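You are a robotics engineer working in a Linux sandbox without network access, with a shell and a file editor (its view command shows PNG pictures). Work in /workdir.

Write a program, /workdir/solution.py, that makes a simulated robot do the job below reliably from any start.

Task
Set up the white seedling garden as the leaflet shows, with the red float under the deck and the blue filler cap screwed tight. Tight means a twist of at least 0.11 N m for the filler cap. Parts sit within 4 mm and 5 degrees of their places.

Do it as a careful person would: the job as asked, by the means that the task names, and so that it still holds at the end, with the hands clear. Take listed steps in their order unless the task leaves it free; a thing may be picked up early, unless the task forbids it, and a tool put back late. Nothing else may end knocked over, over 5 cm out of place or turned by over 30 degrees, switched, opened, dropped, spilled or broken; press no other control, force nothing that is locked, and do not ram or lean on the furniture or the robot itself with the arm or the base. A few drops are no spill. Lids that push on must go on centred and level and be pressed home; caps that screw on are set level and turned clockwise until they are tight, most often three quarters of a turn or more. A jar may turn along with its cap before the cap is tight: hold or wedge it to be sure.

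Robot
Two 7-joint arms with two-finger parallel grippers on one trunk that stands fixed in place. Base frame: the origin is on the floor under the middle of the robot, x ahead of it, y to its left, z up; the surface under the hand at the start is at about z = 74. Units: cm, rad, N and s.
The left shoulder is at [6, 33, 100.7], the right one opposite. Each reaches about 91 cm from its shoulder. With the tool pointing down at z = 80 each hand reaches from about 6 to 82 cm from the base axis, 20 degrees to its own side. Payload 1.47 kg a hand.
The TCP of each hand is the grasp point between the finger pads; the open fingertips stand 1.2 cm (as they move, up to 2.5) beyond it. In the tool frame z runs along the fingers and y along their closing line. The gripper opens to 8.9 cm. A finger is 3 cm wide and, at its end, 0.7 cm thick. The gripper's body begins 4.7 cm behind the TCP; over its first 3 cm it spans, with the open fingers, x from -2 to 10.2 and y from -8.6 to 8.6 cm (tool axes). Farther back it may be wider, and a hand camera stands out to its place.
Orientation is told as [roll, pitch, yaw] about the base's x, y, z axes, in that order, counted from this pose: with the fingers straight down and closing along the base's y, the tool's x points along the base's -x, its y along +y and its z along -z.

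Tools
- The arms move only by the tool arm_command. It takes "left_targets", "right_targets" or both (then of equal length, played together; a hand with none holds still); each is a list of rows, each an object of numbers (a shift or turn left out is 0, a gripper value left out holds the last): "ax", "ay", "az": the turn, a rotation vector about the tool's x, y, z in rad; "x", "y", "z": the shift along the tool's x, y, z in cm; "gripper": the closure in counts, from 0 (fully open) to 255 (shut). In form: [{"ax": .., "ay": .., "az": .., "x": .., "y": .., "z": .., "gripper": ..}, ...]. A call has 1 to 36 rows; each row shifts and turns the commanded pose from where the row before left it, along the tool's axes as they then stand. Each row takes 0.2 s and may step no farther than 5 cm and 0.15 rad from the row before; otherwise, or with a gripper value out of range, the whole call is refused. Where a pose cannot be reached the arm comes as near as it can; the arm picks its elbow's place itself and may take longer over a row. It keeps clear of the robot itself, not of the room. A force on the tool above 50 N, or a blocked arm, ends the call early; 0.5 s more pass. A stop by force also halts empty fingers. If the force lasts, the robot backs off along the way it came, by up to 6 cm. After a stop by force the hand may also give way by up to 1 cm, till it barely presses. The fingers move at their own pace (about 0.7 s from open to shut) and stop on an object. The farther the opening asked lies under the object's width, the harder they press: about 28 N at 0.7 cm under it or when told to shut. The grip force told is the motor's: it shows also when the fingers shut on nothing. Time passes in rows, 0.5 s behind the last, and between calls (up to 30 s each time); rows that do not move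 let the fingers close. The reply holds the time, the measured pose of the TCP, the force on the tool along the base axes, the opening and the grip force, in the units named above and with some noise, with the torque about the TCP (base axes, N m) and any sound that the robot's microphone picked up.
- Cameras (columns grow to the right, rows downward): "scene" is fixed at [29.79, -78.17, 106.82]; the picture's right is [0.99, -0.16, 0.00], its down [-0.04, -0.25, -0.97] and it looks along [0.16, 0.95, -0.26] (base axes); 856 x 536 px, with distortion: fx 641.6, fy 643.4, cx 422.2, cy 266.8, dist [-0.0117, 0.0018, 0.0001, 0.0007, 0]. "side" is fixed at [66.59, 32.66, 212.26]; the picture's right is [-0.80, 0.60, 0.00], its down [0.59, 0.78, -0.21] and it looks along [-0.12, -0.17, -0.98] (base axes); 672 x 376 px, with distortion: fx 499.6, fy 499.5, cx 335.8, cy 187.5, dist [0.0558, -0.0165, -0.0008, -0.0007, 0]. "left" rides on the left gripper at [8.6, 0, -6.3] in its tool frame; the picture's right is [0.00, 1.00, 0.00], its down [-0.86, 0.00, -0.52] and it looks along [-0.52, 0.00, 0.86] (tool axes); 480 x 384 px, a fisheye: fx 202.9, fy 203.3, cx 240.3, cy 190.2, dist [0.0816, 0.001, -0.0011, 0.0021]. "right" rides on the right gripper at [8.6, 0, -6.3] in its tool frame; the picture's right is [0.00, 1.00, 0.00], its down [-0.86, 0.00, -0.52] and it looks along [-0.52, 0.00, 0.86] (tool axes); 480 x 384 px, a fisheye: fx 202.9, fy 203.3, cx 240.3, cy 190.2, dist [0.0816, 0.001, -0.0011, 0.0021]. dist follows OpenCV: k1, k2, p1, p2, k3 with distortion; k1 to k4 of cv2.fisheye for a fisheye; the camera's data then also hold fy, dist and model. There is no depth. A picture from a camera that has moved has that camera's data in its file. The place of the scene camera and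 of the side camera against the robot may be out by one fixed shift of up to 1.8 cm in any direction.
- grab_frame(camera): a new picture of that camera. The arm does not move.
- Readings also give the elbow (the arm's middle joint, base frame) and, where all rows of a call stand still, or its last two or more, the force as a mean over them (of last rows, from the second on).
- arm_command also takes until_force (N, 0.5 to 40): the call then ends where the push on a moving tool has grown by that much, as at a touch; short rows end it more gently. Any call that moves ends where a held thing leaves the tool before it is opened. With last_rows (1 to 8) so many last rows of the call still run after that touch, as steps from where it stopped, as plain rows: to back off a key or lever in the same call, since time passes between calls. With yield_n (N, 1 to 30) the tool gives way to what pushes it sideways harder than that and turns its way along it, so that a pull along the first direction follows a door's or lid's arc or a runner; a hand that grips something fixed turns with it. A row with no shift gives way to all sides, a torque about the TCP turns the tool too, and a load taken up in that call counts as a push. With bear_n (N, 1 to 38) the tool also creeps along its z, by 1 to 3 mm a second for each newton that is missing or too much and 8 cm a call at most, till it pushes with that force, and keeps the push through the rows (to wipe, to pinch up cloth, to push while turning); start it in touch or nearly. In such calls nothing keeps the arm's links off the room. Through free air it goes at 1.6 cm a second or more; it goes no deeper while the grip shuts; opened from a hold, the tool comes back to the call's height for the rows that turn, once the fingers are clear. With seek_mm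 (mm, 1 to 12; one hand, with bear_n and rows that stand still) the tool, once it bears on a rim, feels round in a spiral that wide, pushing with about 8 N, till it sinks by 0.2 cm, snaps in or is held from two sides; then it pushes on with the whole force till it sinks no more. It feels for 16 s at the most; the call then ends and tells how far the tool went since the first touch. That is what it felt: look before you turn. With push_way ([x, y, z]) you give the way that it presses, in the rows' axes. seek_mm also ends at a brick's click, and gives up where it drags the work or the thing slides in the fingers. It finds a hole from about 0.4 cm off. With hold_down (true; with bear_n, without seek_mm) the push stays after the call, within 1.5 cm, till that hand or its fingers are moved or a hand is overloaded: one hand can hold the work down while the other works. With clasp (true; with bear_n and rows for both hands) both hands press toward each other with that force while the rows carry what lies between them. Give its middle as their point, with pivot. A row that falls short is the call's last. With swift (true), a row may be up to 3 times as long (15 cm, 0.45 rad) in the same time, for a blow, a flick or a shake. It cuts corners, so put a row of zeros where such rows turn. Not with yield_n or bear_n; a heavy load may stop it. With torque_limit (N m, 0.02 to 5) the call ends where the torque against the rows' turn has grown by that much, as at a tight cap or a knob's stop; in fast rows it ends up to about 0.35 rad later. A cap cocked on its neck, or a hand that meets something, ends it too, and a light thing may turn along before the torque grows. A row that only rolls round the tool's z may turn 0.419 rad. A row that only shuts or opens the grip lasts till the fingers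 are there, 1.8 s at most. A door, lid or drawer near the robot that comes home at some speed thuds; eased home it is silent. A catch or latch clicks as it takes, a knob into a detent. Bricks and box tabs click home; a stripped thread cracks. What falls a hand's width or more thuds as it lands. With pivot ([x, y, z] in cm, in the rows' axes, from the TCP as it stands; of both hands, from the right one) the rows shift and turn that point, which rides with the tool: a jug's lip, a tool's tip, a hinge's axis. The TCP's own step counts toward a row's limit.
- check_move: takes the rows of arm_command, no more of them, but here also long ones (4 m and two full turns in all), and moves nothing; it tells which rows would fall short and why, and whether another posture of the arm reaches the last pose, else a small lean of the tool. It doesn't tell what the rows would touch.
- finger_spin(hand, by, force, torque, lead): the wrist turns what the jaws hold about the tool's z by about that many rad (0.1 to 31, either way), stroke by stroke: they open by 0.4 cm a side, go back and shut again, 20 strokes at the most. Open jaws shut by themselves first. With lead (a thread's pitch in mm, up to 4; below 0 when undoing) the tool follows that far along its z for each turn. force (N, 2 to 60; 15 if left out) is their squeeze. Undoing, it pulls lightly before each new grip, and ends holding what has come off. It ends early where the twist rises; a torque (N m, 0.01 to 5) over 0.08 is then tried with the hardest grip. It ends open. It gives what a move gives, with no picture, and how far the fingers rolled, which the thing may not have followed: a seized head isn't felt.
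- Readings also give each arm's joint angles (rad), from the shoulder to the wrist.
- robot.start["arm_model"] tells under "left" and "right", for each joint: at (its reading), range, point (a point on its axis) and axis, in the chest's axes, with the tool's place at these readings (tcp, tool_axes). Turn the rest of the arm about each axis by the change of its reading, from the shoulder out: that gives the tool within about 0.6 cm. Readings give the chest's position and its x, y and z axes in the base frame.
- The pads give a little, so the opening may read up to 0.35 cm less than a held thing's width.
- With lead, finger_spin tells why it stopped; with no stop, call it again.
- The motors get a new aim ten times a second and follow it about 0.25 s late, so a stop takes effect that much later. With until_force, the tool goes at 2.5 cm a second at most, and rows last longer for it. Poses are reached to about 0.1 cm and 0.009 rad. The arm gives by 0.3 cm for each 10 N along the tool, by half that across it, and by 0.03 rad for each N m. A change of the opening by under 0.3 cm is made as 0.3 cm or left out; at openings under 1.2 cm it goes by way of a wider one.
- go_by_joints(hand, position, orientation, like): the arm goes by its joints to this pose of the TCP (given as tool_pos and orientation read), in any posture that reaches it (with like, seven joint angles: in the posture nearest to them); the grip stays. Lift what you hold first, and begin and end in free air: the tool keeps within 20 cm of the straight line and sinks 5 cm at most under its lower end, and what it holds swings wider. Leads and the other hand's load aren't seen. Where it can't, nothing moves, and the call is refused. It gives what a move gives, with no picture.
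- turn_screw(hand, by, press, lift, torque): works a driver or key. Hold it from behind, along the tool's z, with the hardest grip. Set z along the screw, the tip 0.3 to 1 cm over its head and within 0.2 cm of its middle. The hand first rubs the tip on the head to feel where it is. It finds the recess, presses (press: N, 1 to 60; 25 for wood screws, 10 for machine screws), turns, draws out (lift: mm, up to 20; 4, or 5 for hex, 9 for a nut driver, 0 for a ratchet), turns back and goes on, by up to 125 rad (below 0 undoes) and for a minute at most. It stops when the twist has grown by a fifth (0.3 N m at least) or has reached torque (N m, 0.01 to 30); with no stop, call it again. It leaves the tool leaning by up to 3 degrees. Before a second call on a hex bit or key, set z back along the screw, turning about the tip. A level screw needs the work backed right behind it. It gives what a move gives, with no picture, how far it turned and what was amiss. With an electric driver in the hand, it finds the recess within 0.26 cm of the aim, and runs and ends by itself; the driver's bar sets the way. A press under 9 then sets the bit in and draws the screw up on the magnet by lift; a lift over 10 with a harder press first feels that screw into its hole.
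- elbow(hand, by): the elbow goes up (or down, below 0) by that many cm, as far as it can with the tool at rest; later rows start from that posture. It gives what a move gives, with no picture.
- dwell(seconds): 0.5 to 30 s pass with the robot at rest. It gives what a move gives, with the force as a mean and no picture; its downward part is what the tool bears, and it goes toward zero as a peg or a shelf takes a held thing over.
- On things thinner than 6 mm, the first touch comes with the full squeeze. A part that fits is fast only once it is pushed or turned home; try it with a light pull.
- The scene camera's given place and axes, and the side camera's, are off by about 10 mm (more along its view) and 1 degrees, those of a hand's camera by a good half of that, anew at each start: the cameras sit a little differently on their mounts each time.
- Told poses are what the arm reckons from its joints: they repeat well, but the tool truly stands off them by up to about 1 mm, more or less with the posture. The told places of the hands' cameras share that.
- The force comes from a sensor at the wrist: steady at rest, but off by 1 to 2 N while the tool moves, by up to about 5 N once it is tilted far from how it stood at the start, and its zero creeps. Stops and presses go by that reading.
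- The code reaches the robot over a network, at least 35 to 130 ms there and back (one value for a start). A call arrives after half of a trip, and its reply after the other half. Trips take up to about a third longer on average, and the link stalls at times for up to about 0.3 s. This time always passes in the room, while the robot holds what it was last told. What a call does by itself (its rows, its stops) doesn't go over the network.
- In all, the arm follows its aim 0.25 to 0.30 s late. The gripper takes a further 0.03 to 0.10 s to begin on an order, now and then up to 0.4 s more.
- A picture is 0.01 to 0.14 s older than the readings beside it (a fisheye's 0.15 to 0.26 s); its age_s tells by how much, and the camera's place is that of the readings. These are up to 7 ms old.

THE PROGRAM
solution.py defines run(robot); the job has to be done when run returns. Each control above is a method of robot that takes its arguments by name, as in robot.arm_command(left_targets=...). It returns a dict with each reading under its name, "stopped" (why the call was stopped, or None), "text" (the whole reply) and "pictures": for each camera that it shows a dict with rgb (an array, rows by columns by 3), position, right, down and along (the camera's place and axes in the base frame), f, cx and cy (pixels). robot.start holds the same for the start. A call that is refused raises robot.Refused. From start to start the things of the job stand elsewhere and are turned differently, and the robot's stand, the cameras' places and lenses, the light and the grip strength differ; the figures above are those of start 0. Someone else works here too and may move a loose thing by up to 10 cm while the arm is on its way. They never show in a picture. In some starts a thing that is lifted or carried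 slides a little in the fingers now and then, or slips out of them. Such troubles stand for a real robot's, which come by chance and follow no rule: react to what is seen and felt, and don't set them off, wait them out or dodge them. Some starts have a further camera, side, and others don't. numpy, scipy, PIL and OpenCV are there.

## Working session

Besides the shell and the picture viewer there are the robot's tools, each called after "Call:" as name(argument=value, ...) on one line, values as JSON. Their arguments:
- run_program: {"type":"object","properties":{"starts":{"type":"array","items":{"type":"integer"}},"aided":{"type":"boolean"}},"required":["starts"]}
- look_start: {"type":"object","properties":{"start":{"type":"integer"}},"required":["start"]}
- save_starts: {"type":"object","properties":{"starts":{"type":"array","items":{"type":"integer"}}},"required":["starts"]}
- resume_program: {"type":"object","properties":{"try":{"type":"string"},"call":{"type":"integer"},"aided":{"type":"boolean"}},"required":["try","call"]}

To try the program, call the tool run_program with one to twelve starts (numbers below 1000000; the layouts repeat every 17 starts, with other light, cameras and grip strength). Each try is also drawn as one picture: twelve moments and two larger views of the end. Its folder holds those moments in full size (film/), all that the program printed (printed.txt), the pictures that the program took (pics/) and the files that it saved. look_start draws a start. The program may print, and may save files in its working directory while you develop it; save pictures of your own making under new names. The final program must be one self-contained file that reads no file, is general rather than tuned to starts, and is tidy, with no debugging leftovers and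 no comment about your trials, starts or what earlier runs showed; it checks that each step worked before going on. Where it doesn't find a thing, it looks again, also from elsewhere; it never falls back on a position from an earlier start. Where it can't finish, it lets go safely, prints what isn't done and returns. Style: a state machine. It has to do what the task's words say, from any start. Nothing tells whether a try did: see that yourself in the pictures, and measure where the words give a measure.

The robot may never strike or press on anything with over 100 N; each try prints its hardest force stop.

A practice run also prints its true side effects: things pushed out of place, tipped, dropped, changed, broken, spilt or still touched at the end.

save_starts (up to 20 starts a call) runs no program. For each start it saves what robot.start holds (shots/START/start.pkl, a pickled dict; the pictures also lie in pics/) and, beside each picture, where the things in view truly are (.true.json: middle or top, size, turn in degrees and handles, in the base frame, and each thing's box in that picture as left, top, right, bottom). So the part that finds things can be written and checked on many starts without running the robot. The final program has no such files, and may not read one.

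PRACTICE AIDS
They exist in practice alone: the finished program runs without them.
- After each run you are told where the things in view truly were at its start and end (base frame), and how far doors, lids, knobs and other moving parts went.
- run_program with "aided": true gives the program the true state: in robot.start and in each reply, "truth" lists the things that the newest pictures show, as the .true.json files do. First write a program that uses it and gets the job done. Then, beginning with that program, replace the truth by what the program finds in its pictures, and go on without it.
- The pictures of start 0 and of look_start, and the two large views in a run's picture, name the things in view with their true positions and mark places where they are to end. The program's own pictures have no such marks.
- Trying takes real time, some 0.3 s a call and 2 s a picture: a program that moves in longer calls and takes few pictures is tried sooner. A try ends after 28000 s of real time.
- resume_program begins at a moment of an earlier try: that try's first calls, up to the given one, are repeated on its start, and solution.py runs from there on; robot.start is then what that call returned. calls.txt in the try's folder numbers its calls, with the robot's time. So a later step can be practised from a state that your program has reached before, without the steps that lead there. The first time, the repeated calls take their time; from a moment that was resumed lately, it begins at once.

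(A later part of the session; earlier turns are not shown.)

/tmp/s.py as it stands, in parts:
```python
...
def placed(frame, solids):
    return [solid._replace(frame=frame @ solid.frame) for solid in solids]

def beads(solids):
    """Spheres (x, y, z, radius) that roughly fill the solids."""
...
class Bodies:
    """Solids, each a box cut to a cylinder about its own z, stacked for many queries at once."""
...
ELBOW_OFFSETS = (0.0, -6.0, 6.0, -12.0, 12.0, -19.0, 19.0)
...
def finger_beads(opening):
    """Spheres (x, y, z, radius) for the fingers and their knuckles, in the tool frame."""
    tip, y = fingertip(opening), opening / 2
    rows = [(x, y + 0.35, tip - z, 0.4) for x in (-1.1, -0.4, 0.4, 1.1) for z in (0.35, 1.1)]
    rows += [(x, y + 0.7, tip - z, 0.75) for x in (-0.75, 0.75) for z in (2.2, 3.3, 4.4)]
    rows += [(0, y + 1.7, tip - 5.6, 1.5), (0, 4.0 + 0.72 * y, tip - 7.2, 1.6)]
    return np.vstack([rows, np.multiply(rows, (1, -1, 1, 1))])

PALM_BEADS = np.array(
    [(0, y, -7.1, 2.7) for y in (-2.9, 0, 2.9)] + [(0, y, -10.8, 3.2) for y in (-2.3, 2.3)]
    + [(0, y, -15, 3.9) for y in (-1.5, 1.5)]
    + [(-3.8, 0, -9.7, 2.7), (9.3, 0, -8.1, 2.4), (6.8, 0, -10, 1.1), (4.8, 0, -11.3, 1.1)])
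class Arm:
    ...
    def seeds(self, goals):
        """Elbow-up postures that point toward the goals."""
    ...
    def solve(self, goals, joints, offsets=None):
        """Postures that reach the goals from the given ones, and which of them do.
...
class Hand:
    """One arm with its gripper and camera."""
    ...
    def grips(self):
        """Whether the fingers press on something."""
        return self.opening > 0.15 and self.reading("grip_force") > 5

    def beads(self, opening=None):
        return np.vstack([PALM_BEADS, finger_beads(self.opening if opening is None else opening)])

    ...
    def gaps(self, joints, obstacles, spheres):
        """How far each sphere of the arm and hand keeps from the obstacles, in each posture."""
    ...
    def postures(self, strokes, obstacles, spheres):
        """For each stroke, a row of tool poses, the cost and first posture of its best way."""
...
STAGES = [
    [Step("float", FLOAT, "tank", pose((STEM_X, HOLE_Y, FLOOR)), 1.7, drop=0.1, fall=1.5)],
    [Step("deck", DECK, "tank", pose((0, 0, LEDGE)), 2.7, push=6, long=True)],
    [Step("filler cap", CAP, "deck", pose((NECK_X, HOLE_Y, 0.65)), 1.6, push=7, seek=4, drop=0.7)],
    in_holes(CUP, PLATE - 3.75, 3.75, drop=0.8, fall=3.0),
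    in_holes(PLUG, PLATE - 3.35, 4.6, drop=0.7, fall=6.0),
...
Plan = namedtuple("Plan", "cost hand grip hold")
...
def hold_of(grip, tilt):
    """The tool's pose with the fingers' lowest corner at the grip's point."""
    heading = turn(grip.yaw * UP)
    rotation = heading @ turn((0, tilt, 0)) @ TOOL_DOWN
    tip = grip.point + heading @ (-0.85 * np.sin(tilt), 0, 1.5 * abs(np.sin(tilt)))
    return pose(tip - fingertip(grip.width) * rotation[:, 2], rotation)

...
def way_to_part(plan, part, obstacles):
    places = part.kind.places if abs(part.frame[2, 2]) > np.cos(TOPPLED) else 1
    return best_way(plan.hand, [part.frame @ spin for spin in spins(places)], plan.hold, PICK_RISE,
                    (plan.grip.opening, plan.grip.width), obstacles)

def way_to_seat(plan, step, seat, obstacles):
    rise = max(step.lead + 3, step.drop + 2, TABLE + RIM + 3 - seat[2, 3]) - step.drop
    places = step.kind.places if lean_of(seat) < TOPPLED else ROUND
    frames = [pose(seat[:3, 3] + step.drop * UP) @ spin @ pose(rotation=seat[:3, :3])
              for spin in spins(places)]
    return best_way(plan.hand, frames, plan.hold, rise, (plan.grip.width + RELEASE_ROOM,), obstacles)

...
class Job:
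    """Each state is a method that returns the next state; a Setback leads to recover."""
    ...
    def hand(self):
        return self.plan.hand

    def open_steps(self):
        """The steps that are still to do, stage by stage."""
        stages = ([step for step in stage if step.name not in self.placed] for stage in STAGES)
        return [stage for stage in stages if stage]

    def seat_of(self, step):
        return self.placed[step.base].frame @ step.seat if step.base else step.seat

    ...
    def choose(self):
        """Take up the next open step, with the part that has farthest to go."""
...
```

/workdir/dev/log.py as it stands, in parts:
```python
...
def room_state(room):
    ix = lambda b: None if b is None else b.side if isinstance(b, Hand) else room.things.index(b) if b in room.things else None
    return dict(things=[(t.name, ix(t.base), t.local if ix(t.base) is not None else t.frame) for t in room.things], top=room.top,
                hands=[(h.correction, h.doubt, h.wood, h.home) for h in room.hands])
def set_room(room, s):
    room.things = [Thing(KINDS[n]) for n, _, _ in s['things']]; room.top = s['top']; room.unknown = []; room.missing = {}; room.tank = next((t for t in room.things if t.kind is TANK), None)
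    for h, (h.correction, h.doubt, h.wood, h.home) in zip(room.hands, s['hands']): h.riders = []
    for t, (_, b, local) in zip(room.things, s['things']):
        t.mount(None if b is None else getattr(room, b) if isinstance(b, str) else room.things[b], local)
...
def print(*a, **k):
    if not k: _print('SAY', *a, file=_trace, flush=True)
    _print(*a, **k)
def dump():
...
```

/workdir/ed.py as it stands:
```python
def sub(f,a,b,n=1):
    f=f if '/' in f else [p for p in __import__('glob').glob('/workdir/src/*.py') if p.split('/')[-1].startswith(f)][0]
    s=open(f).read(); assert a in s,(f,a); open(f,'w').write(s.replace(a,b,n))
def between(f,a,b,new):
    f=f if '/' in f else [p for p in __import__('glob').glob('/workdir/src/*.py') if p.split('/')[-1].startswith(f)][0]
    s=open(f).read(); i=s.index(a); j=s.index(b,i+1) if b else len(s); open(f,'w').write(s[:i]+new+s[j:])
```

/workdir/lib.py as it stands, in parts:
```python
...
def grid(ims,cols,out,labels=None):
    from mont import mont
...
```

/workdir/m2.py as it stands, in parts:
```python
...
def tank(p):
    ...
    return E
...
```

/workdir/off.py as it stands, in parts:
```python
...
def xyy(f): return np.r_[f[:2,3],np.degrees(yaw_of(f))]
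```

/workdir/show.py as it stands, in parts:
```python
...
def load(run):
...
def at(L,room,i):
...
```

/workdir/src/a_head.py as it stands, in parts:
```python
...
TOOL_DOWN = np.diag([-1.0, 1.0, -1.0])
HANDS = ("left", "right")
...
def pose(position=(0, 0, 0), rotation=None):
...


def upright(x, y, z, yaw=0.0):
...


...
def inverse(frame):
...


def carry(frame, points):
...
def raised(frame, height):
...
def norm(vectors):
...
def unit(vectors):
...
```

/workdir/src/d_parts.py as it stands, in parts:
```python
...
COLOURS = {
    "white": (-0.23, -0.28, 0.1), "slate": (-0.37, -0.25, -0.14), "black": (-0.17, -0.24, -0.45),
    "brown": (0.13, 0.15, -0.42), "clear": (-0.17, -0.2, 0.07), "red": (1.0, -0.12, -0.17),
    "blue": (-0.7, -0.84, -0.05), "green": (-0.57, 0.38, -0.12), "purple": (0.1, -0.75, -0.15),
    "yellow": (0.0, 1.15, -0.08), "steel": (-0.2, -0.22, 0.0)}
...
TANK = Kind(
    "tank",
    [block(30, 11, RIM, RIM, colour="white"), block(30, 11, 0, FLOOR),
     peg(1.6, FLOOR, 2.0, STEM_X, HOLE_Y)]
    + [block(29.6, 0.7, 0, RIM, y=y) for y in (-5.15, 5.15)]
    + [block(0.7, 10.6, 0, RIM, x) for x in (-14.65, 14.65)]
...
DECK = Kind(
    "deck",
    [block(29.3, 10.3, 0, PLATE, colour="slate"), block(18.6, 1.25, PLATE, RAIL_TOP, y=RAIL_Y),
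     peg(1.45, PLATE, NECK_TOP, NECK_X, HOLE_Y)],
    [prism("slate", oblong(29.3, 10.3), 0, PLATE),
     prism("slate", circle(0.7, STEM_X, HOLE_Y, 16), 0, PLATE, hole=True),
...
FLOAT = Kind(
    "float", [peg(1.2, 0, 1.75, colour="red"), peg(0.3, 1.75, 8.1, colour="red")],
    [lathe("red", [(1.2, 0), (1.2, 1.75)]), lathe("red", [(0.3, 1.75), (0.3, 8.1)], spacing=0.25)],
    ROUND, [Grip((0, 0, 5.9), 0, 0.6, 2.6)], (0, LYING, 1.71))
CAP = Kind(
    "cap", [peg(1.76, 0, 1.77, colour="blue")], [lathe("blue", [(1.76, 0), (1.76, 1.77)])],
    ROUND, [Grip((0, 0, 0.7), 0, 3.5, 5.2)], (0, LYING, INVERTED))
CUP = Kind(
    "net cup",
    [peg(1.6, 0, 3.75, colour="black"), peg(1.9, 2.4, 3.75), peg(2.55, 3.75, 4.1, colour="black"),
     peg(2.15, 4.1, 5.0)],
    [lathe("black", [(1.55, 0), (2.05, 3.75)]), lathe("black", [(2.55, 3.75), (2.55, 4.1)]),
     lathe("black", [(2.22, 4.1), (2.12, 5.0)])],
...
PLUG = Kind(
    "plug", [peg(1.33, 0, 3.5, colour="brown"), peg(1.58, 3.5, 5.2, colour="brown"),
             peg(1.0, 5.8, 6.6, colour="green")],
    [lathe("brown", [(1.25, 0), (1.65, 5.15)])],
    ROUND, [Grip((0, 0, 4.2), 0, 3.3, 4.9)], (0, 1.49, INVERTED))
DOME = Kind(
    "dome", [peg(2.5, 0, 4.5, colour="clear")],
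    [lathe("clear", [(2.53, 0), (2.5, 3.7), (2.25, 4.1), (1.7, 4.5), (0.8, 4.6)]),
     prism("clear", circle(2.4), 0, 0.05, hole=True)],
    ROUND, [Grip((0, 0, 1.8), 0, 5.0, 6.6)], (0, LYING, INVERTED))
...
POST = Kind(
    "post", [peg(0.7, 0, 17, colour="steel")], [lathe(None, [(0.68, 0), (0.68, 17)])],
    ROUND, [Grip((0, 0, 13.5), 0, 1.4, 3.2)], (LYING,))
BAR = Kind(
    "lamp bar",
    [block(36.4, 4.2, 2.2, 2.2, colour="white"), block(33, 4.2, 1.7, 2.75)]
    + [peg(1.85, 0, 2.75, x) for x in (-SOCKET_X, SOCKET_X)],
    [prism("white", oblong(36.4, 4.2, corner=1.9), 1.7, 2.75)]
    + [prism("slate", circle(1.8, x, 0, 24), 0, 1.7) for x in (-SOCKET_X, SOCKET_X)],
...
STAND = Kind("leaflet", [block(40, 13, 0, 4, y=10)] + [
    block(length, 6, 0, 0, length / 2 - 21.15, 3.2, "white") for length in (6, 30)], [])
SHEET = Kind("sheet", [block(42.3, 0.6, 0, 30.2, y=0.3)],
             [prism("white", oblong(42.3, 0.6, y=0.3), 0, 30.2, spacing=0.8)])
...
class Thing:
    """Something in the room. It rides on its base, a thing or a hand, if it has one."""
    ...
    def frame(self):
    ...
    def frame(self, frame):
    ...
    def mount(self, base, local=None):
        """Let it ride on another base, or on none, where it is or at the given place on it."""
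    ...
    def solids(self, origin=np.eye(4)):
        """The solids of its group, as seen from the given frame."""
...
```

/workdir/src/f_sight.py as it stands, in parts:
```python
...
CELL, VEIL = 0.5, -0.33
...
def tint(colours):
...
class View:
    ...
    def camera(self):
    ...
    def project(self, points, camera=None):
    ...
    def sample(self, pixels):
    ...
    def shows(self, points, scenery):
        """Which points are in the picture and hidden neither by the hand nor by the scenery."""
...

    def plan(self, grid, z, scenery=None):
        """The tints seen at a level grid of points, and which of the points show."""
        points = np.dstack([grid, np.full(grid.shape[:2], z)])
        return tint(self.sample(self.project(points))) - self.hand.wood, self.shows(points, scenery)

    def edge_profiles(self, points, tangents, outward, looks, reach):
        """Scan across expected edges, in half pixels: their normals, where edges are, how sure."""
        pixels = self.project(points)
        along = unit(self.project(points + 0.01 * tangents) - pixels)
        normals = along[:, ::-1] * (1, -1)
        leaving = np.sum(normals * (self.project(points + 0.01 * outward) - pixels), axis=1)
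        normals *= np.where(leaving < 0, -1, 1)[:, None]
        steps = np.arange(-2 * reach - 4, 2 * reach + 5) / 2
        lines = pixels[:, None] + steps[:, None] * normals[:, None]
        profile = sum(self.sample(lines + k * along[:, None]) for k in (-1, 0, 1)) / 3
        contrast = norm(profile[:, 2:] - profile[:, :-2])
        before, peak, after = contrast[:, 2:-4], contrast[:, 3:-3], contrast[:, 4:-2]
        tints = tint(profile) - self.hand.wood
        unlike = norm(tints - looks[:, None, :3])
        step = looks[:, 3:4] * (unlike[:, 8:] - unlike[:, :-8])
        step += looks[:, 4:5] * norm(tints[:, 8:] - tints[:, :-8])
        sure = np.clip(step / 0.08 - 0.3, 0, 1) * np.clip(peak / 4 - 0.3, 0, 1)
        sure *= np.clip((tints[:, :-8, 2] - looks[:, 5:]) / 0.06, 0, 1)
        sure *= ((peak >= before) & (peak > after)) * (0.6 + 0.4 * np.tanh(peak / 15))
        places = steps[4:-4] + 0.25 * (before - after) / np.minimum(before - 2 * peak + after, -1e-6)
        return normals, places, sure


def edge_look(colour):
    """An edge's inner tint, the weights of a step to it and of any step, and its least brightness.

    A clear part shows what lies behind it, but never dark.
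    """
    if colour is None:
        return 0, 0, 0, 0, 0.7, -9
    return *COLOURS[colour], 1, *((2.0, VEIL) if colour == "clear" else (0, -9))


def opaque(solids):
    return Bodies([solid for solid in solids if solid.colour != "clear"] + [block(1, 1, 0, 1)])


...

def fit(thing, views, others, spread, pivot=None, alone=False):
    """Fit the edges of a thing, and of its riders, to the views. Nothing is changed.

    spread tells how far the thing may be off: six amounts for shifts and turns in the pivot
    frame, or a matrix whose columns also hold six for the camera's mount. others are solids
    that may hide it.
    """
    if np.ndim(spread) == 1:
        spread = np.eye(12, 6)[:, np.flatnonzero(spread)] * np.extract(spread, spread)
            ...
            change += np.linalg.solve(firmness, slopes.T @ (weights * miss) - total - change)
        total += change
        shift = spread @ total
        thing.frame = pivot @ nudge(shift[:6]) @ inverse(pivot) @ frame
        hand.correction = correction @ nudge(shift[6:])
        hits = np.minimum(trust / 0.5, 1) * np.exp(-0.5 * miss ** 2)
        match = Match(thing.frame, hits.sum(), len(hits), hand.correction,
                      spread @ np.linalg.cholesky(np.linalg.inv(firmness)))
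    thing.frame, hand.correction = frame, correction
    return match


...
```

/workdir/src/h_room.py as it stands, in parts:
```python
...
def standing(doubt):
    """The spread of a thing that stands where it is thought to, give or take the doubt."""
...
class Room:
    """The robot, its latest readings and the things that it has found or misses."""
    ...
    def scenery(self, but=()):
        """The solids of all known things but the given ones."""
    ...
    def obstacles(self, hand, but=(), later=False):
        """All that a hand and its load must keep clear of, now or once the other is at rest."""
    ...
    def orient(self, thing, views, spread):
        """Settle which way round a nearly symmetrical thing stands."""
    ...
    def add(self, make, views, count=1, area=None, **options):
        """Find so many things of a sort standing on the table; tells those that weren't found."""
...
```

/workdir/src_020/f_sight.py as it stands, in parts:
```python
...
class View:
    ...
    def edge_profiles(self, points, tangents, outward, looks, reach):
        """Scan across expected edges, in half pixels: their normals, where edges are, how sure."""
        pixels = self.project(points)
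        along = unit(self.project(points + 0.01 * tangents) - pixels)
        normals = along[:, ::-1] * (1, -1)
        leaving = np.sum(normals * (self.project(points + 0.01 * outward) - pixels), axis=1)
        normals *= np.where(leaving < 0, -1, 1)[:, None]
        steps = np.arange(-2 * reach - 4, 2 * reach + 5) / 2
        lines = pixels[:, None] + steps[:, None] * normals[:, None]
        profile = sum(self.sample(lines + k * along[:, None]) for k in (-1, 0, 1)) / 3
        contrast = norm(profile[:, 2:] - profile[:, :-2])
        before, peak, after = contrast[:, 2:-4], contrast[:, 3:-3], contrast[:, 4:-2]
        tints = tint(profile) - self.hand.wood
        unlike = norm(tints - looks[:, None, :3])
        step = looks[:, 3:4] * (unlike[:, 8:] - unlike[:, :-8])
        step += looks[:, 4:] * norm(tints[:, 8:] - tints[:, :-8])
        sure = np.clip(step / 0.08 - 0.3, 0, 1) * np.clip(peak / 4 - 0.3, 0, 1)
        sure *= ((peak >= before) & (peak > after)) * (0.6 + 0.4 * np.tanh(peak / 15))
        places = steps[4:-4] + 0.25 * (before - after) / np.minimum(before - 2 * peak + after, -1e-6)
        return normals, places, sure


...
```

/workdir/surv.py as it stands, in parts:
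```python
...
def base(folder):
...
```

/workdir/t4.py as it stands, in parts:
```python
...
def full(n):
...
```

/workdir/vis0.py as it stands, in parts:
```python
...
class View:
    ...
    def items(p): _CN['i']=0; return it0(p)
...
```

```bash
cd /workdir && python3 - <<'E'
from ed import *
sub('f','''        step += looks[:, 4:5] * norm(tints[:, 8:] - tints[:, :-8])
        sure = np.clip(step / 0.08 - 0.3, 0, 1) * np.clip(peak / 4 - 0.3, 0, 1)
        sure *= np.clip((tints[:, :-8, 2] - looks[:, 5:]) / 0.06, 0, 1)
''','''        step += looks[:, 4:] * norm(tints[:, 8:] - tints[:, :-8])
        sure = np.clip(step / 0.08 - 0.3, 0, 1) * np.clip(peak / 4 - 0.3, 0, 1)
''')
between('f','def edge_look(colour):','def opaque(','''def edge_look(colour):
    """An edge's inner colour, how much a step to that colour counts and how much any step does."""
    if colour is None:
        return 0, 0, 0, 0, 0.7
    return *COLOURS[colour], 1, 2.0 * (colour == "clear")


''')
E
cat > w3.py <<'E'
from show import *
def face(d,v,scenery):
    e=d.kind.edges[0]; eye=carry(inverse(d.frame),v.camera[:3,3]); keep=(np.sum(unit(e.first+e.second)*unit(eye-e.points),1)>.35)&(e.points[:,2]>.3)
    p=carry(d.frame,e.points[keep]); p=p[v.shows(p,scenery)]
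    return tint(v.sample(v.project(p)[None])[0])-v.hand.wood if len(p) else np.zeros((0,3))
for run in sys.argv[1:]:
    L,S,room=load(run); rows={}
    for i in range(17,len(L)):
        v=at(L,room,i); deck=[t for t in room.things if t.kind is DECK]
        if not deck or not deck[0].base or isinstance(deck[0].base,Hand) or not L[i][2].get('truth'): continue
        deck=deck[0]; T=L[i][2]['truth']; T=T['things'] if isinstance(T,dict) else T
        for st in STAGES[5]:
            f=deck.frame@st.seat; c=carry(f,(0,0,2.3))
            if not any(r.kind is CUP and norm((r.frame-f)[:2,3])<1 for r in deck.riders): continue
            there=any('dome' in t['name'] and norm(c-t['centre'])<.8 for t in T)
            known=[r for r in deck.riders if r.kind is DOME and norm((r.frame-f)[:2,3])<1]
            if bool(known)!=there: continue
            d=known[0] if known else Thing(DOME,f)
            t=face(d,v,opaque(room.scenery([d])))
            if len(t)>60: rows.setdefault(there,[]).append([np.mean(t[:,2]<V) for V in (-.36,-.31,-.27,-.22)])
    for k,r in rows.items(): print(run,k,len(r),'min',np.min(r,0),'p10',np.percentile(r,10,0),'med',np.median(r,0),'p90',np.percentile(r,90,0),'max',np.max(r,0))
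E
python3 w3.py 023_start72 020_start63 020_start65 020_start66 020_start68 020_start70 2>&1 | tail -20
```

```text
023_start72 False 78 min [0. 0. 0. 0.] p10 [0.05 0.06 0.11 0.17] med [0.19 0.22 0.27 0.34] p90 [0.45 0.49 0.53 0.61] max [0.63 0.68 0.71 0.78]
023_start72 True 8 min [0. 0. 0. 0.] p10 [0. 0. 0. 0.] med [0.   0.   0.   0.02] p90 [0.   0.   0.02 0.09] max [0.   0.   0.04 0.12]
020_start63 False 60 min [0. 0. 0. 0.] p10 [0.   0.02 0.02 0.02] med [0.26 0.33 0.38 0.48] p90 [0.43 0.51 0.61 0.71] max [0.54 0.72 0.93 0.99]
020_start63 True 75 min [0. 0. 0. 0.] p10 [0. 0. 0. 0.] med [0. 0. 0. 0.] p90 [0.   0.   0.02 0.07] max [0.   0.01 0.08 0.18]
020_start66 False 195 min [0. 0. 0. 0.] p10 [0. 0. 0. 0.] med [0.02 0.04 0.06 0.09] p90 [0.29 0.36 0.42 0.52] max [0.51 0.74 0.87 0.98]
020_start66 True 29 min [0. 0. 0. 0.] p10 [0. 0. 0. 0.] med [0.   0.   0.   0.02] p90 [0.   0.   0.   0.05] max [0.   0.   0.01 0.07]
020_start68 False 64 min [0.07 0.12 0.16 0.17] p10 [0.12 0.16 0.2  0.27] med [0.24 0.29 0.35 0.41] p90 [0.35 0.44 0.52 0.58] max [0.42 0.52 0.62 0.74]
020_start68 True 80 min [0. 0. 0. 0.] p10 [0. 0. 0. 0.] med [0. 0. 0. 0.] p90 [0.   0.   0.03 0.11] max [0.01 0.02 0.12 0.27]
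020_start70 False 50 min [0. 0. 0. 0.] p10 [0.11 0.17 0.24 0.32] med [0.33 0.35 0.43 0.53] p90 [0.42 0.49 0.62 0.69] max [0.53 0.58 0.73 0.94]
020_start70 True 50 min [0. 0. 0. 0.] p10 [0. 0. 0. 0.] med [0.   0.   0.   0.01] p90 [0.   0.01 0.03 0.09] max [0.   0.05 0.11 0.2 ]
```

```bash
cd /workdir && python3 - <<'E'
from ed import *
between('f','    def plan(self, grid, z, scenery=None):','    def edge_profiles','''    def tints(self, points, scenery=None):
        """The tints seen at a table of points, and which of the points show."""
        return tint(self.sample(self.project(points))) - self.hand.wood, self.shows(points, scenery)

    def plan(self, grid, z, scenery=None):
        return self.tints(np.dstack([grid, np.full(grid.shape[:2], z)]), scenery)

''')
sub('f','''def fit(thing, views''','''def clearness(thing, views, others):
    """How well the views agree with a clear thing, which never lets anything look dark."""
    edges, dark, count = thing.kind.edges[0], 0, 20
    for view in views:
        sights = unit(carry(inverse(thing.frame), view.camera[:3, 3]) - edges.points)
        facing = np.sum(sights * unit(edges.first + edges.second), axis=1) > 0.35
        tints, shown = view.tints(carry(thing.frame, edges.points)[None], opaque(others))
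        shown = shown[0] & facing & (edges.points[:, 2] > 0.3)
        dark, count = dark + np.sum(tints[0, shown, 2] < VEIL), count + shown.sum()
    return np.clip(1.2 - 6 * dark / count, 0, 1)


def fit(thing, views''')
sub('f','''    thing.frame, hand.correction = frame, correction
    return match''','''    if thing.kind is DOME:
        match = match._replace(hits=match.hits * clearness(thing, views, others))
    thing.frame, hand.correction = frame, correction
    return match''')
E
cat > plans.py <<'E'
"""plans.py [layouts] : offline planner check through all steps"""
from show import *
R=pickle.load(open('rooms.pkl','rb'))
def make(n):
    start,st=R[n]; room=Room.__new__(Room); room.readings=start; room.left,room.right=room.hands=[Hand(room,x) for x in HANDS]; set_room(room,st)
    for h in room.hands:
        y=min(32,room.wall-22) if h.side=='left' else -46
        c,j=h.postures([[upright(30,y,114,a)@pose(rotation=TOOL_DOWN)] for a in range(6)],Bodies(room.obstacles(h)),h.beads()); h.home=j[np.argmin(c)]
    job=Job.__new__(Job); job.room=room; job.placed={'tank':room.tank}; job.spots=[]; job.plan=None
    return room,job
if __name__=='__main__':
  import builtins
  for n in map(int,sys.argv[1:]):
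    room,job=make(n); o=f'{n}:'; t0=time.time()
    while job.open_steps():
        r=job.choose()
        if r==job.approach:
            p=job.plan; t=np.arcsin(p.hold[2,0]); 
            if p.cost>2 or not job.step.base or p.grip.cost: o+=f" {job.step.name[:3]}{p.hand.side[0].upper()}{t*100:+.0f}/{p.cost:.1f}{'' if job.step.base else 'ASIDE'}"
        else:
            job.step=job.open_steps()[0][0]; job.part=[t for t in room.things if t.kind is job.step.kind and t not in job.placed.values()][0]; o+=f' [NO {job.step.name} {job.part.frame[:2,3].round()}]'
        job.part.mount(job.placed[job.step.base],job.step.seat); job.placed[job.step.name]=job.part
    print(o,round(time.time()-t0),flush=True)
E
python3 - <<'E'
import os; os.chdir('/workdir')
exec(open('surv.py').read())
R=pickle.load(open('rooms.pkl','rb'))
room,V=base('runs/007_start57'); tank=Thing(TANK)
miss=room.add(lambda:Thing(BAR),V)+room.add(lambda:tank,V)+room.add(loaded_rack,V); room.orient(tank,V,standing(.3))
miss+=room.add(leaflet,V,2,((tank.frame[0,3]+5,room.top[0,1]-10),room.top[1]),yaws=np.arange(-1.8,-1.3,.05)); room.unknown=[]
for kind,c in ((FLOAT,1),(CAP,1),(CUP,3),(PLUG,3),(DOME,3)): miss+=room.add(lambda:Thing(kind),V,c)
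print(miss,xyy(tank.frame)); R[6]=(R[6][0],room_state(room)); pickle.dump(R,open('rooms.pkl','wb'))
E
export OMP_NUM_THREADS=1; (python3 plans.py 0 2 4 6 8 10 12 14 16 > o1.txt & python3 plans.py 1 3 5 7 9 11 13 15 > o2.txt; wait); cat o1.txt o2.txt | grep -v "^No hand" | sort -n
```

```text
[] [ 73.4    4.7  -90.45]
0: 9
1: netL+45/2.2 domL+45/2.0 16
2: netL+60/2.7 netL-45/2.1 pluL+60/2.5 domL+60/2.3 lamR+0/1.0 19
3: [NO filler cap [ 86. -32.]] netL+45/2.1 lamR+0/1.0 17
4: lamL+0/2.0 14
5: lamR+15/1.3 13
6: decL+0/1.4 netL-45/2.2 greR+45/2.1 posR+78/3.3 [NO lamp bar [62.  9.]] 22
7: filR+15/2.1 netL-45/2.4 11
8: [NO lamp bar [54. -2.]] 15
9: 12
10: netL+45/2.3 pluL-45/2.0 14
11: floR+45/2.3 posR+60/2.5 lamL+15/1.5 18
12: netL+60/2.8 pluL+45/2.3 domL+45/2.2 lamR+30/2.5 20
13: floR+60/2.2 decL+0/1.5 netL+45/2.4 pluL-45/2.1 posR+78/2.8 lamL+60/2.8 23
14: netL+45/2.2 pluL+78/3.2 17
15: netL+45/2.2 pluL+45/2.1 lamR+0/1.1 18
16: netL-45/2.3 16
```

```bash
cd /workdir && cat > w4.py <<'E'
from plans import *
room,job=make(3)
print([(t.name,xyy(t.frame).round()) for t in room.things if t.kind in (STAND,POST,CAP)])
for st in (STAGES[0][0],STAGES[1][0]):
    p=[t for t in room.things if t.kind is st.kind][0]; p.mount(job.placed[st.base],st.seat); job.placed[st.name]=p
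st=STAGES[2][0]; cap=[t for t in room.things if t.kind is CAP][0]
for tilt in (0,.15,.3,.45,.6,.78,.9,1.0,1.15,-.45,-.6):
    plan=Plan(0,room.right,CAP.grips[0],hold_of(CAP.grips[0],tilt)); ob=room.obstacles(room.right,[cap],True)
    a=way_to_part(plan,cap,ob); b=way_to_seat(plan,st,job.seat_of(st),ob); c=way_to_part(plan,cap,ob[:1]);d=way_to_part(plan,cap,room.obstacles(room.right,[cap]+[t for t in room.things if t.kind is POST],True));e=way_to_part(plan,cap,room.obstacles(room.right,[cap]+[t for t in room.things if t.kind in (STAND,SHEET)],True))
    print(tilt,round(a.cost,1),round(b.cost,1),'table only',round(c.cost,1),'no posts',round(d.cost,1),'no leaflet',round(e.cost,1))
for n in (6,8):
    room,job=make(n)
    for stage in STAGES[:-1]:
        for st in stage:
            p=[t for t in room.things if t.kind is st.kind and t not in job.placed.values()][0]; p.mount(job.placed[st.base],st.seat); job.placed[st.name]=p
    st=STAGES[-1][0]; bar=[t for t in room.things if t.kind is BAR][0]; print(n,'bar',xyy(bar.frame),'tank',xyy(room.tank.frame),[xyy(t.frame).round() for t in room.things if t.kind is STAND])
    for h in room.hands:
      for tilt in (0,.3,.45,.6,-.3,-.6):
        o=f'{h.side} {tilt}'
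        for g in BAR.grips:
            plan=Plan(0,h,g,hold_of(g,tilt)); ob=room.obstacles(h,[bar],True)
            o+=f' | {way_to_part(plan,bar,ob).cost:.1f} {way_to_part(plan,bar,ob[:2]).cost:.1f} {way_to_seat(plan,st,job.seat_of(st),ob).cost:.1f} {way_to_seat(plan,st,job.seat_of(st),ob[:2]).cost:.1f}'
        print(o)
E
python3 w4.py; ls shots/3/pics shots/6/pics
```

```text
[('post', array([ 68., -32., -92.])), ('post', array([ 68., -37., -92.])), ('leaflet', array([ 79.,  -3., -94.])), ('leaflet', array([ 81., -59., -90.])), ('cap', array([ 86., -32.,  -0.]))]
0 inf 0.2 table only inf no posts inf no leaflet inf
0.15 inf 0.2 table only inf no posts inf no leaflet inf
0.3 inf 0.2 table only inf no posts inf no leaflet inf
0.45 inf 0.2 table only 0.4 no posts inf no leaflet 1.5
0.6 inf 0.3 table only 0.3 no posts 1.7 no leaflet 1.0
0.78 inf 0.3 table only 0.3 no posts 1.4 no leaflet 0.6
0.9 inf 0.3 table only 0.3 no posts 1.6 no leaflet 0.5
1.0 inf 0.3 table only 0.3 no posts 1.1 no leaflet 0.8
1.15 inf 0.3 table only 0.3 no posts 1.6 no leaflet 2.0
-0.45 inf 0.2 table only 0.6 no posts inf no leaflet 1.3
-0.6 inf 0.2 table only 0.3 no posts 1.8 no leaflet 0.9
6 bar [61.87  8.87 88.2 ] tank [ 73.4    4.7  -90.45] [array([ 84.,   4., -81.]), array([ 86., -50., -91.])]
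left 0 | inf 0.2 inf inf | inf 0.2 inf inf | inf 0.2 inf inf
left 0.3 | inf 0.2 inf inf | inf 0.2 inf inf | 1.3 0.2 inf inf
left 0.45 | inf 0.2 inf inf | inf 0.2 inf inf | inf 0.2 inf inf
left 0.6 | inf 0.2 inf inf | inf 0.2 inf inf | inf 0.3 1.2 1.2
left -0.3 | inf 0.2 inf inf | 1.5 0.2 inf inf | inf 0.2 inf inf
left -0.6 | inf 0.2 inf inf | inf 0.2 1.1 1.1 | inf 0.2 inf inf
right 0 | inf 0.4 inf inf | inf 0.3 inf inf | inf 0.1 inf inf
right 0.3 | inf 0.1 inf inf | inf 0.1 inf inf | 1.3 0.1 inf inf
right 0.45 | inf 0.1 inf inf | inf 0.1 inf inf | inf 0.1 inf inf
right 0.6 | inf 0.1 inf inf | inf 0.1 inf inf | inf 0.1 inf inf
right -0.3 | inf 0.3 inf inf | 1.4 0.3 inf inf | inf 0.3 inf inf
right -0.6 | inf 0.3 inf inf | inf 0.3 inf inf | inf 0.3 inf inf
8 bar [54.15 -2.09 89.1 ] tank [ 64.71  -7.   -90.56] [array([ 81., -59., -90.]), array([ 73.,  -2., -92.])]
left 0 | inf 0.1 inf inf | inf 0.2 inf inf | inf 0.1 inf inf
left 0.3 | inf 0.2 0.8 0.8 | inf 0.2 inf inf | inf 0.2 0.2 0.2
left 0.45 | inf 0.2 0.2 0.2 | inf 0.2 0.5 0.5 | inf 0.2 0.2 0.2
left 0.6 | inf 0.2 0.2 0.2 | inf 0.2 0.2 0.2 | inf 0.2 0.2 0.2
left -0.3 | inf 0.2 0.9 0.9 | inf 0.2 0.4 0.4 | inf 0.2 inf inf
left -0.6 | inf 0.3 0.3 0.3 | inf 0.3 0.3 0.3 | inf 0.2 0.3 0.3
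right 0 | inf 0.2 0.2 0.2 | inf 0.2 0.3 0.3 | inf 0.2 0.2 0.2
right 0.3 | inf 0.2 0.2 0.2 | inf 0.2 0.2 0.2 | inf 0.2 0.2 0.2
right 0.45 | inf 0.2 0.2 0.2 | inf 0.2 0.2 0.2 | inf 0.2 0.2 0.2
right 0.6 | inf 0.2 0.2 0.2 | inf 0.2 0.2 0.2 | inf 0.2 0.2 0.2
right -0.3 | inf 0.2 0.3 0.3 | inf 0.2 0.3 0.3 | inf 0.2 0.3 0.3
right -0.6 | inf 0.2 0.3 0.3 | inf 0.3 0.3 0.3 | inf 0.2 0.3 0.3
shots/3/pics:
000_left.json
000_left.png
000_left.true.json
000_right.json
000_right.png
000_right.true.json
000_scene.json
000_scene.png
000_scene.true.json
000_side.json
000_side.png
000_side.true.json

shots/6/pics:
000_left.json
000_left.png
000_left.true.json
000_right.json
000_right.png
000_right.true.json
000_scene.json
000_scene.png
000_scene.true.json
000_side.json
000_side.png
000_side.true.json
```

```bash
cd /workdir && python3 - <<'E'
import pickle,glob,numpy as np
for n in (0,17,34,3,20,37,6,23):
    try: s=pickle.load(open(f'shots/{n}/start.pkl','rb')); print(n,s['chest position'],np.round(s['chest axes'][0],3),np.round(s['arm_model']['left']['point'][0],1),s['left_tool_pos'])
    except Exception as e: print(n,'-')
E
grep -h "lamp bar" -A14 runs/020_start63/trace.txt | grep "arm" | cut -c1-150 | tail -4; python3 show.py 023_start71 3 4 6 7
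```

```text
0 [-0.01, 0.0, 100.7] [1. 0. 0.] [ 6. 33.  0.] [34.86, 17.88, 110.93]
17 [-0.0, -0.02, 100.7] [1. 0. 0.] [ 6. 33.  0.] [43.17, 25.84, 103.98]
34 [0.01, -0.0, 100.69] [1. 0. 0.] [ 6. 33.  0.] [41.44, 20.59, 101.94]
3 [-0.0, -0.01, 100.7] [1. 0. 0.] [ 6. 33.  0.] [34.36, 18.79, 110.5]
20 [-0.02, 0.02, 100.7] [1. 0. 0.] [ 6. 33.  0.] [48.6, 26.81, 99.57]
37 [-0.01, 0.0, 100.7] [1. 0. 0.] [ 6. 33.  0.] [42.7, 17.82, 102.48]
6 [0.0, -0.0, 100.67] [1. 0. 0.] [ 6. 33.  0.] [36.77, 28.15, 108.32]
23 [0.0, -0.0, 100.7] [1. 0. 0.] [ 6. 33.  0.] [39.28, 34.7, 109.99]
  arm  [59.0,-8.01,78.24] m[-0.02 -0.01  0.03] F [-0.1,0.1,0.6] T [-0.3,0.01,-0.06] w 4.22 g 27.9 el -26.9 1.6s 
  arm  [59.03,-8.01,87.24] m[0.03 0.   0.  ] F [0.3,-0.2,-1.6] T [-0.04,0.05,-0.04] w 4.22 g 27.7 el -27.9 1.4s 
  arm  [71.0,-9.75,101.26] m[0.02 0.01 0.05] F [0.1,-0.3,0.0] T [0.03,0.02,-0.04] w 6.42 g 0.1 el -27.2 1.1s 
  arm  [70.93,-9.81,104.55] m[-0.07 -0.06 -1.71] F [0.4,-0.2,-0.2] T [0.02,0.05,-0.03] w 6.42 g 0.0 el -26.52 1.1s 
```

View /workdir/v/a.png

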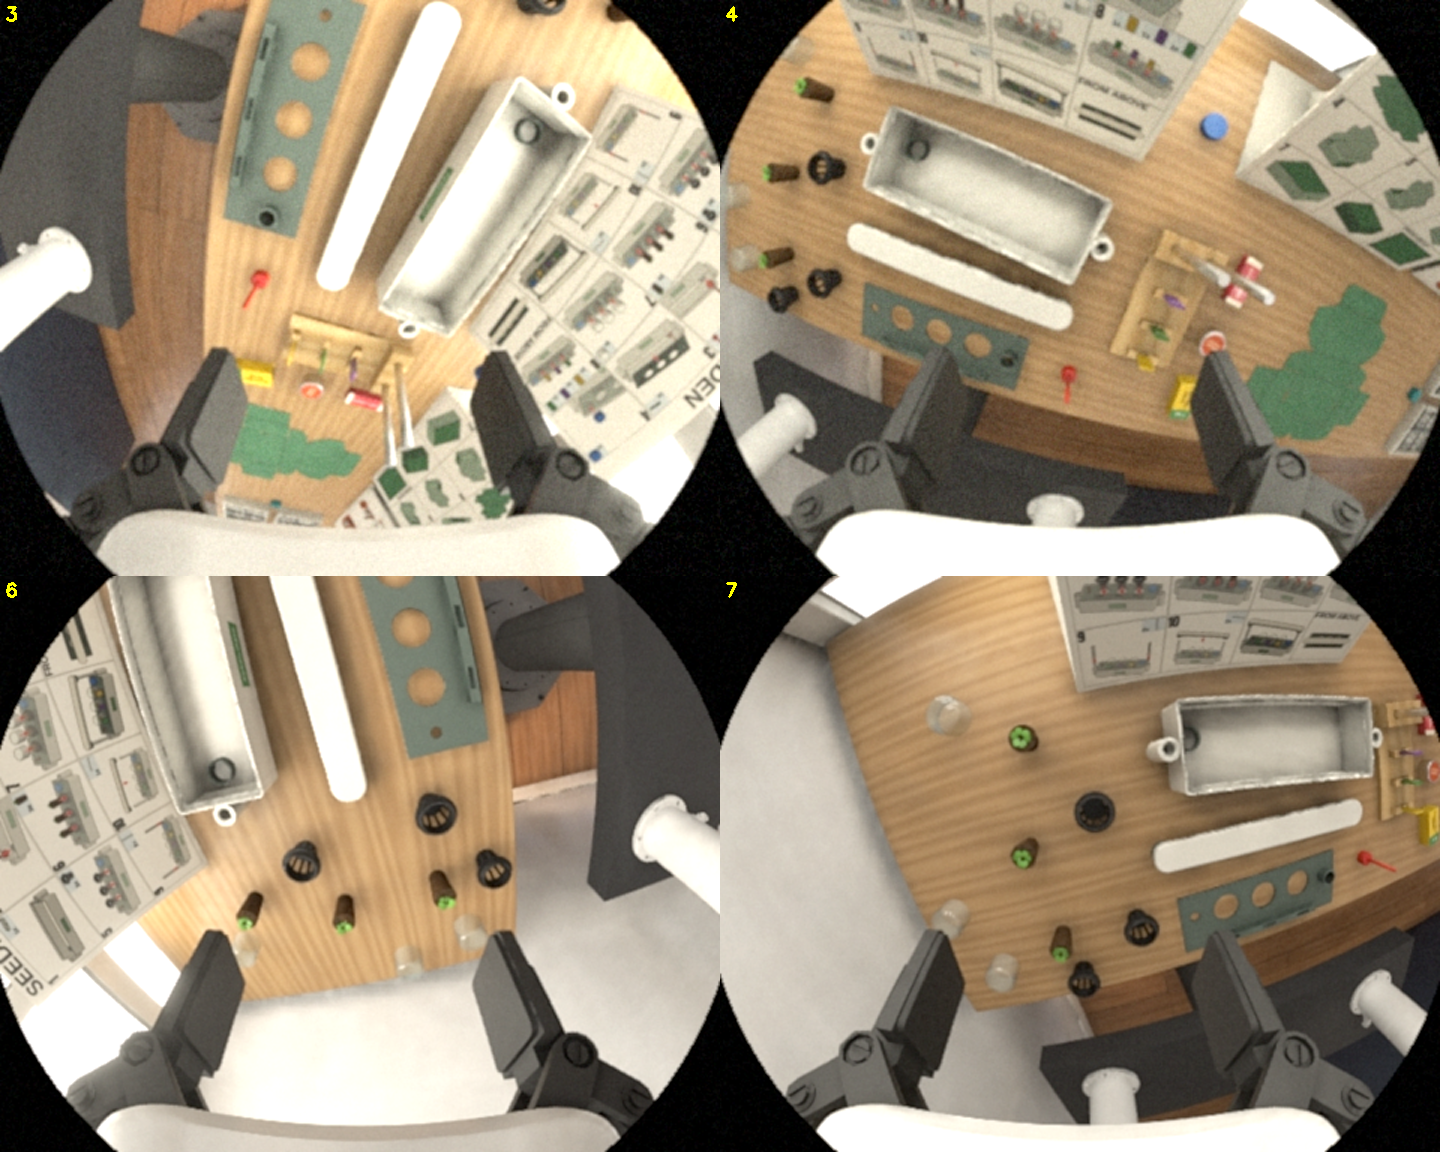

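```bash
cd /workdir && cat > w4.py <<'E'
from plans import *
room,job=make(3); h=room.right
cap=[t for t in room.things if t.kind is CAP][0]; ob=room.obstacles(h,[cap],True); B=Bodies(ob); sph=np.vstack([PALM_BEADS,finger_beads(5.2)])
groups={'post':[s for t in room.things if t.kind is POST for s in t.solids()]}
for i,t in enumerate([t for t in room.things if t.kind is STAND]): groups[f'stand{i}']=placed(t.frame,t.kind.solids); groups[f'sheet{i}']=t.riders[0].solids()
res=[]
for tilt in (.45,.52,.6,.7,.78,.9,1.0,-.45,-.52,-.6):
    hold=hold_of(CAP.grips[0],tilt)
    for yaw in np.arange(0,6.28,.087):
        offs=np.array(ELBOW_OFFSETS); G=np.repeat([raised(cap.frame@upright(0,0,0,yaw)@hold,9)],7,0)
        if norm(G[0,:3,3]-24.7*G[0,:3,2]-h.arm.shoulder)>73: continue
        q,ok=h.arm.solve(G,h.arm.seeds(G),offs); gs=[]; 
        for r in (9,5,2.5,0):
            q,o=h.arm.solve(np.repeat([raised(cap.frame@upright(0,0,0,yaw)@hold,r)],7,0),q); ok&=o; gs.append([h.gaps(q,Bodies(g),sph) for g in groups.values()])
        gs=np.array(gs)
        for e in np.flatnonzero(ok):
            g=gs[:,:,e]; i=np.unravel_index(g.argmin(),g.shape); res.append((g.min(),tilt,round(np.degrees(yaw)),offs[e],i[0],list(groups)[i[1]],i[2],g.min(axis=(0,2))))
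res.sort(key=lambda r:-r[0]); seen=set()
for r in res:
    if (r[1],r[2]) not in seen and len(seen)<12: seen.add((r[1],r[2])); print(round(float(r[0]),2),*r[1:])
E
python3 w4.py
```

```text
-0.71 -0.45 334 0.0 1 sheet0 40 [-0.02  2.77 -0.71  3.08  1.93]
-0.74 0.45 155 0.0 1 sheet0 56 [-0.07  2.77 -0.74  3.06  1.45]
-0.82 0.45 160 0.0 1 sheet0 56 [-0.57  2.8  -0.82  2.95  1.52]
-0.83 -0.45 339 0.0 1 sheet0 40 [-0.53  2.8  -0.83  2.96  1.56]
-0.86 0.45 150 0.0 0 sheet0 56 [ 0.52  2.76 -0.86  3.21  1.13]
-0.87 -0.45 324 0.0 0 sheet0 40 [ 1.29  2.78 -0.87  3.35  2.2 ]
-0.87 0.45 145 0.0 0 sheet0 56 [ 1.21  2.78 -0.87  3.34  0.82]
-0.88 -0.45 329 0.0 0 sheet0 40 [ 0.59  2.77 -0.88  3.23  2.07]
-0.9 0.52 150 0.0 0 sheet0 56 [-0.18  2.55 -0.9   3.28  1.6 ]
-0.94 -0.52 329 0.0 0 sheet0 40 [-0.1   2.55 -0.94  3.3   2.14]
-0.94 -0.45 344 0.0 3 post 11 [-0.94  2.85 -0.72  2.87  1.17]
-0.97 0.45 164 0.0 3 post 11 [-0.97  2.85 -0.71  2.86  1.13]
```

```bash
cd /workdir && cat > w4.py <<'E'
from plans import *
room,job=make(3); h=room.right
cap=[t for t in room.things if t.kind is CAP][0]; ob=room.obstacles(h,[cap],True); B=Bodies(ob); sph=np.vstack([PALM_BEADS,finger_beads(float(sys.argv[1]))])
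groups={'post':[s for t in room.things if t.kind is POST for s in t.solids()]}
for i,t in enumerate([t for t in room.things if t.kind is STAND]): groups[f'sheet{i}']=t.solids()
res=[]
for tilt in (.4,.45,.52,.6,.7,.78,.9,1.0,1.15):
    hold=hold_of(CAP.grips[0],tilt)
    for yaw in np.arange(0,6.28,.087):
        T=cap.frame@upright(0,0,0,yaw)@hold; P=lambda r:np.repeat([T@pose((0,0,-r))],7,0)
        offs=np.array(ELBOW_OFFSETS); G=P(9)
        if norm(G[0,:3,3]-24.7*G[0,:3,2]-h.arm.shoulder)>73: continue
        q,ok=h.arm.solve(G,h.arm.seeds(G),offs); gs=[]; 
        for r in (9,5,2.5,0):
            q,o=h.arm.solve(P(r),q); ok&=o; gs.append([h.gaps(q,Bodies(g),sph) for g in groups.values()])
        gs=np.array(gs)
        for e in np.flatnonzero(ok):
            g=gs[:,:,e]; i=np.unravel_index(g.argmin(),g.shape); res.append((g.min(),tilt,round(np.degrees(yaw)),offs[e],i[0],list(groups)[i[1]],i[2],g.min(axis=2).T.round(1).tolist()))
res.sort(key=lambda r:-r[0]); seen=set()
for r in res:
    if (r[1],r[2]) not in seen and len(seen)<10: seen.add((r[1],r[2])); print(round(float(r[0]),2),*r[1:7],np.round(r[7],1).ravel())
E
python3 w4.py 5.2; python3 w4.py 4.6 | head -5
```

```text
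-0.39 0.4 184 -19.0 3 post 11 [ 3.1  4.   1.8 -0.4  3.9  2.   0.6  0.2  3.1  1.7  0.9 -0.3]
-0.52 0.4 179 -19.0 3 post 11 [ 3.   4.2  1.8 -0.5  3.5  1.4  0.1  0.1  3.4  1.9  1.3 -0. ]
-0.53 0.4 174 -12.0 3 post 11 [ 3.1  4.2  1.8 -0.5  3.2  0.8 -0.3  0.1  3.8  2.2  1.7  0.3]
-0.62 0.4 169 0.0 2 sheet0 56 [ 3.4  4.1  1.8 -0.5  2.8  0.2 -0.6  0.3  4.1  2.5  1.8  0.6]
-0.81 0.4 189 -6.0 3 sheet1 40 [ 3.4  4.1  1.7 -0.6  4.3  2.6  1.1  0.5  2.8  1.5  0.5 -0.8]
-0.83 0.4 164 0.0 2 sheet0 56 [ 4.   4.3  2.  -0.2  2.2 -0.4 -0.8  0.6  4.4  2.6  2.   1. ]
-0.93 0.45 164 6.0 2 sheet0 56 [ 3.3  3.7  1.3 -0.9  2.5 -0.1 -0.9  0.4  4.7  2.7  2.   1.1]
-0.95 0.4 160 0.0 1 sheet0 56 [ 4.6  4.6  2.3  0.1  1.7 -1.  -0.7  0.8  4.7  2.8  1.9  1.4]
-0.95 0.7 164 12.0 2 post 13 [ 0.1 -0.3 -1.  -0.6  2.8  0.9 -0.9 -0.5  6.   3.2  2.4  1.8]
-0.97 1.0 160 0.0 2 sheet0 56 [ 0.   0.1 -0.1 -0.4  2.   0.5 -1.  -0.6  7.5  4.2  2.9  2.1]
-0.39 0.4 184 -19.0 3 sheet1 40 [ 3.1  4.   1.8 -0.4  4.2  2.   0.7  0.4  3.3  2.   1.  -0.4]
-0.4 0.4 169 6.0 2 sheet0 56 [ 3.4  4.2  1.9 -0.3  2.9  0.3 -0.4  0.5  4.2  2.7  2.1  0.8]
-0.52 0.4 179 -19.0 3 post 11 [ 3.   4.2  1.8 -0.5  3.8  1.5  0.3  0.3  3.6  2.2  1.4  0. ]
-0.53 0.4 174 -12.0 3 post 11 [ 3.1  4.2  1.8 -0.5  3.5  0.9 -0.1  0.3  3.9  2.4  1.8  0.5]
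-0.61 0.4 164 0.0 2 sheet0 56 [ 4.   4.3  2.  -0.2  2.4 -0.3 -0.6  0.8  4.5  2.9  2.2  1.1]
```

```bash
cd /workdir && cat > w4.py <<'E'
from plans import *
room,job=make(3); h=room.right
cap=[t for t in room.things if t.kind is CAP][0]; ob=room.obstacles(h,[cap],True); B=Bodies(ob); sph=np.vstack([PALM_BEADS,finger_beads(float(sys.argv[1]))])
groups={'post':[s for t in room.things if t.kind is POST for s in t.solids()]}
for i,t in enumerate([t for t in room.things if t.kind is STAND]): groups[f'sheet{i}']=t.solids()
for dx,z in ((0,.7),(.5,.5),(1,.3)):
 for slant in (0,1):
  res=[]
  for tilt in (.2,.25,.3,.35,.4,.45):
    hold=hold_of(CAP.grips[0]._replace(point=(dx,0,z)),tilt)
    for yaw in np.arange(2.2,4,.087):
        T=cap.frame@upright(0,0,0,yaw)@hold; P=lambda r:np.repeat([T@pose((0,0,-r)) if slant else raised(T,r)],7,0)
        offs=np.array(ELBOW_OFFSETS); G=P(9)
        q,ok=h.arm.solve(G,h.arm.seeds(G),offs); gs=[]; 
        if not ok.any(): continue
        for r in (9,5,2.5,0):
            q,o=h.arm.solve(P(r),q); ok&=o; gs.append([h.gaps(q,Bodies(g),sph) for g in groups.values()])
        gs=np.array(gs)
        for e in np.flatnonzero(ok):
            g=gs[:,:,e]; i=np.unravel_index(g.argmin(),g.shape); res.append((g.min(),tilt,round(np.degrees(yaw)),offs[e],i[0],list(groups)[i[1]],i[2],g.min(axis=2).T.round(1).tolist()))
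  res.sort(key=lambda r:-r[0]); seen=set()
  for r in res:
    if (r[1],r[2]) not in seen and len(seen)<2: seen.add((r[1],r[2])); print(dx,slant,round(float(r[0]),2),*r[1:7],np.round(r[7],1).ravel())
E
python3 w4.py 4.5
```

```text
0 0 -0.0 0.35 176 0.0 2 sheet0 56 [ 7.1  5.2  2.7  0.3  1.2  0.  -0.   0.5  2.4  1.8  1.   0.1]
0 0 -0.18 0.35 171 0.0 1 sheet0 56 [ 7.2  5.2  2.8  0.4  0.7 -0.2 -0.1  0.6  2.5  1.9  1.3  0.6]
0 1 -0.01 0.35 176 0.0 2 sheet0 56 [ 4.   4.8  2.5  0.2  3.3  0.8 -0.   0.5  3.6  2.3  1.5  0.1]
0 1 -0.26 0.35 171 0.0 2 sheet0 56 [ 4.2  4.9  2.6  0.4  2.8  0.2 -0.3  0.6  3.9  2.5  1.9  0.6]
0.5 0 0.03 0.35 181 -12.0 3 sheet1 40 [6.5 5.  2.5 0.1 1.9 0.6 0.2 0.3 2.5 1.8 0.9 0. ]
0.5 0 -0.01 0.35 176 -12.0 2 sheet0 56 [ 6.6  5.   2.5  0.   1.4  0.2 -0.   0.3  2.6  2.   1.2  0.5]
0.5 1 0.03 0.35 181 -12.0 3 sheet1 40 [3.4 4.6 2.4 0.1 3.9 1.6 0.4 0.3 3.6 2.2 1.4 0. ]
0.5 1 0.01 0.35 176 -12.0 2 sheet0 56 [3.5 4.6 2.4 0.  3.6 1.  0.  0.3 3.9 2.4 1.8 0.5]
1 0 0.12 0.3 181 0.0 3 sheet1 40 [6.5 5.5 3.  0.5 2.  0.6 0.3 0.3 2.6 1.9 1.  0.1]
1 0 -0.01 0.3 176 0.0 2 sheet0 56 [ 6.6  5.5  3.   0.6  1.5  0.2 -0.   0.2  2.7  2.   1.3  0.6]
1 1 0.12 0.3 181 0.0 3 sheet1 40 [3.9 4.8 2.8 0.5 3.9 1.5 0.4 0.3 3.6 2.2 1.4 0.1]
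1 1 0.01 0.3 176 0.0 2 sheet0 56 [3.9 4.8 2.9 0.6 3.4 1.  0.  0.2 3.9 2.5 1.8 0.6]
```

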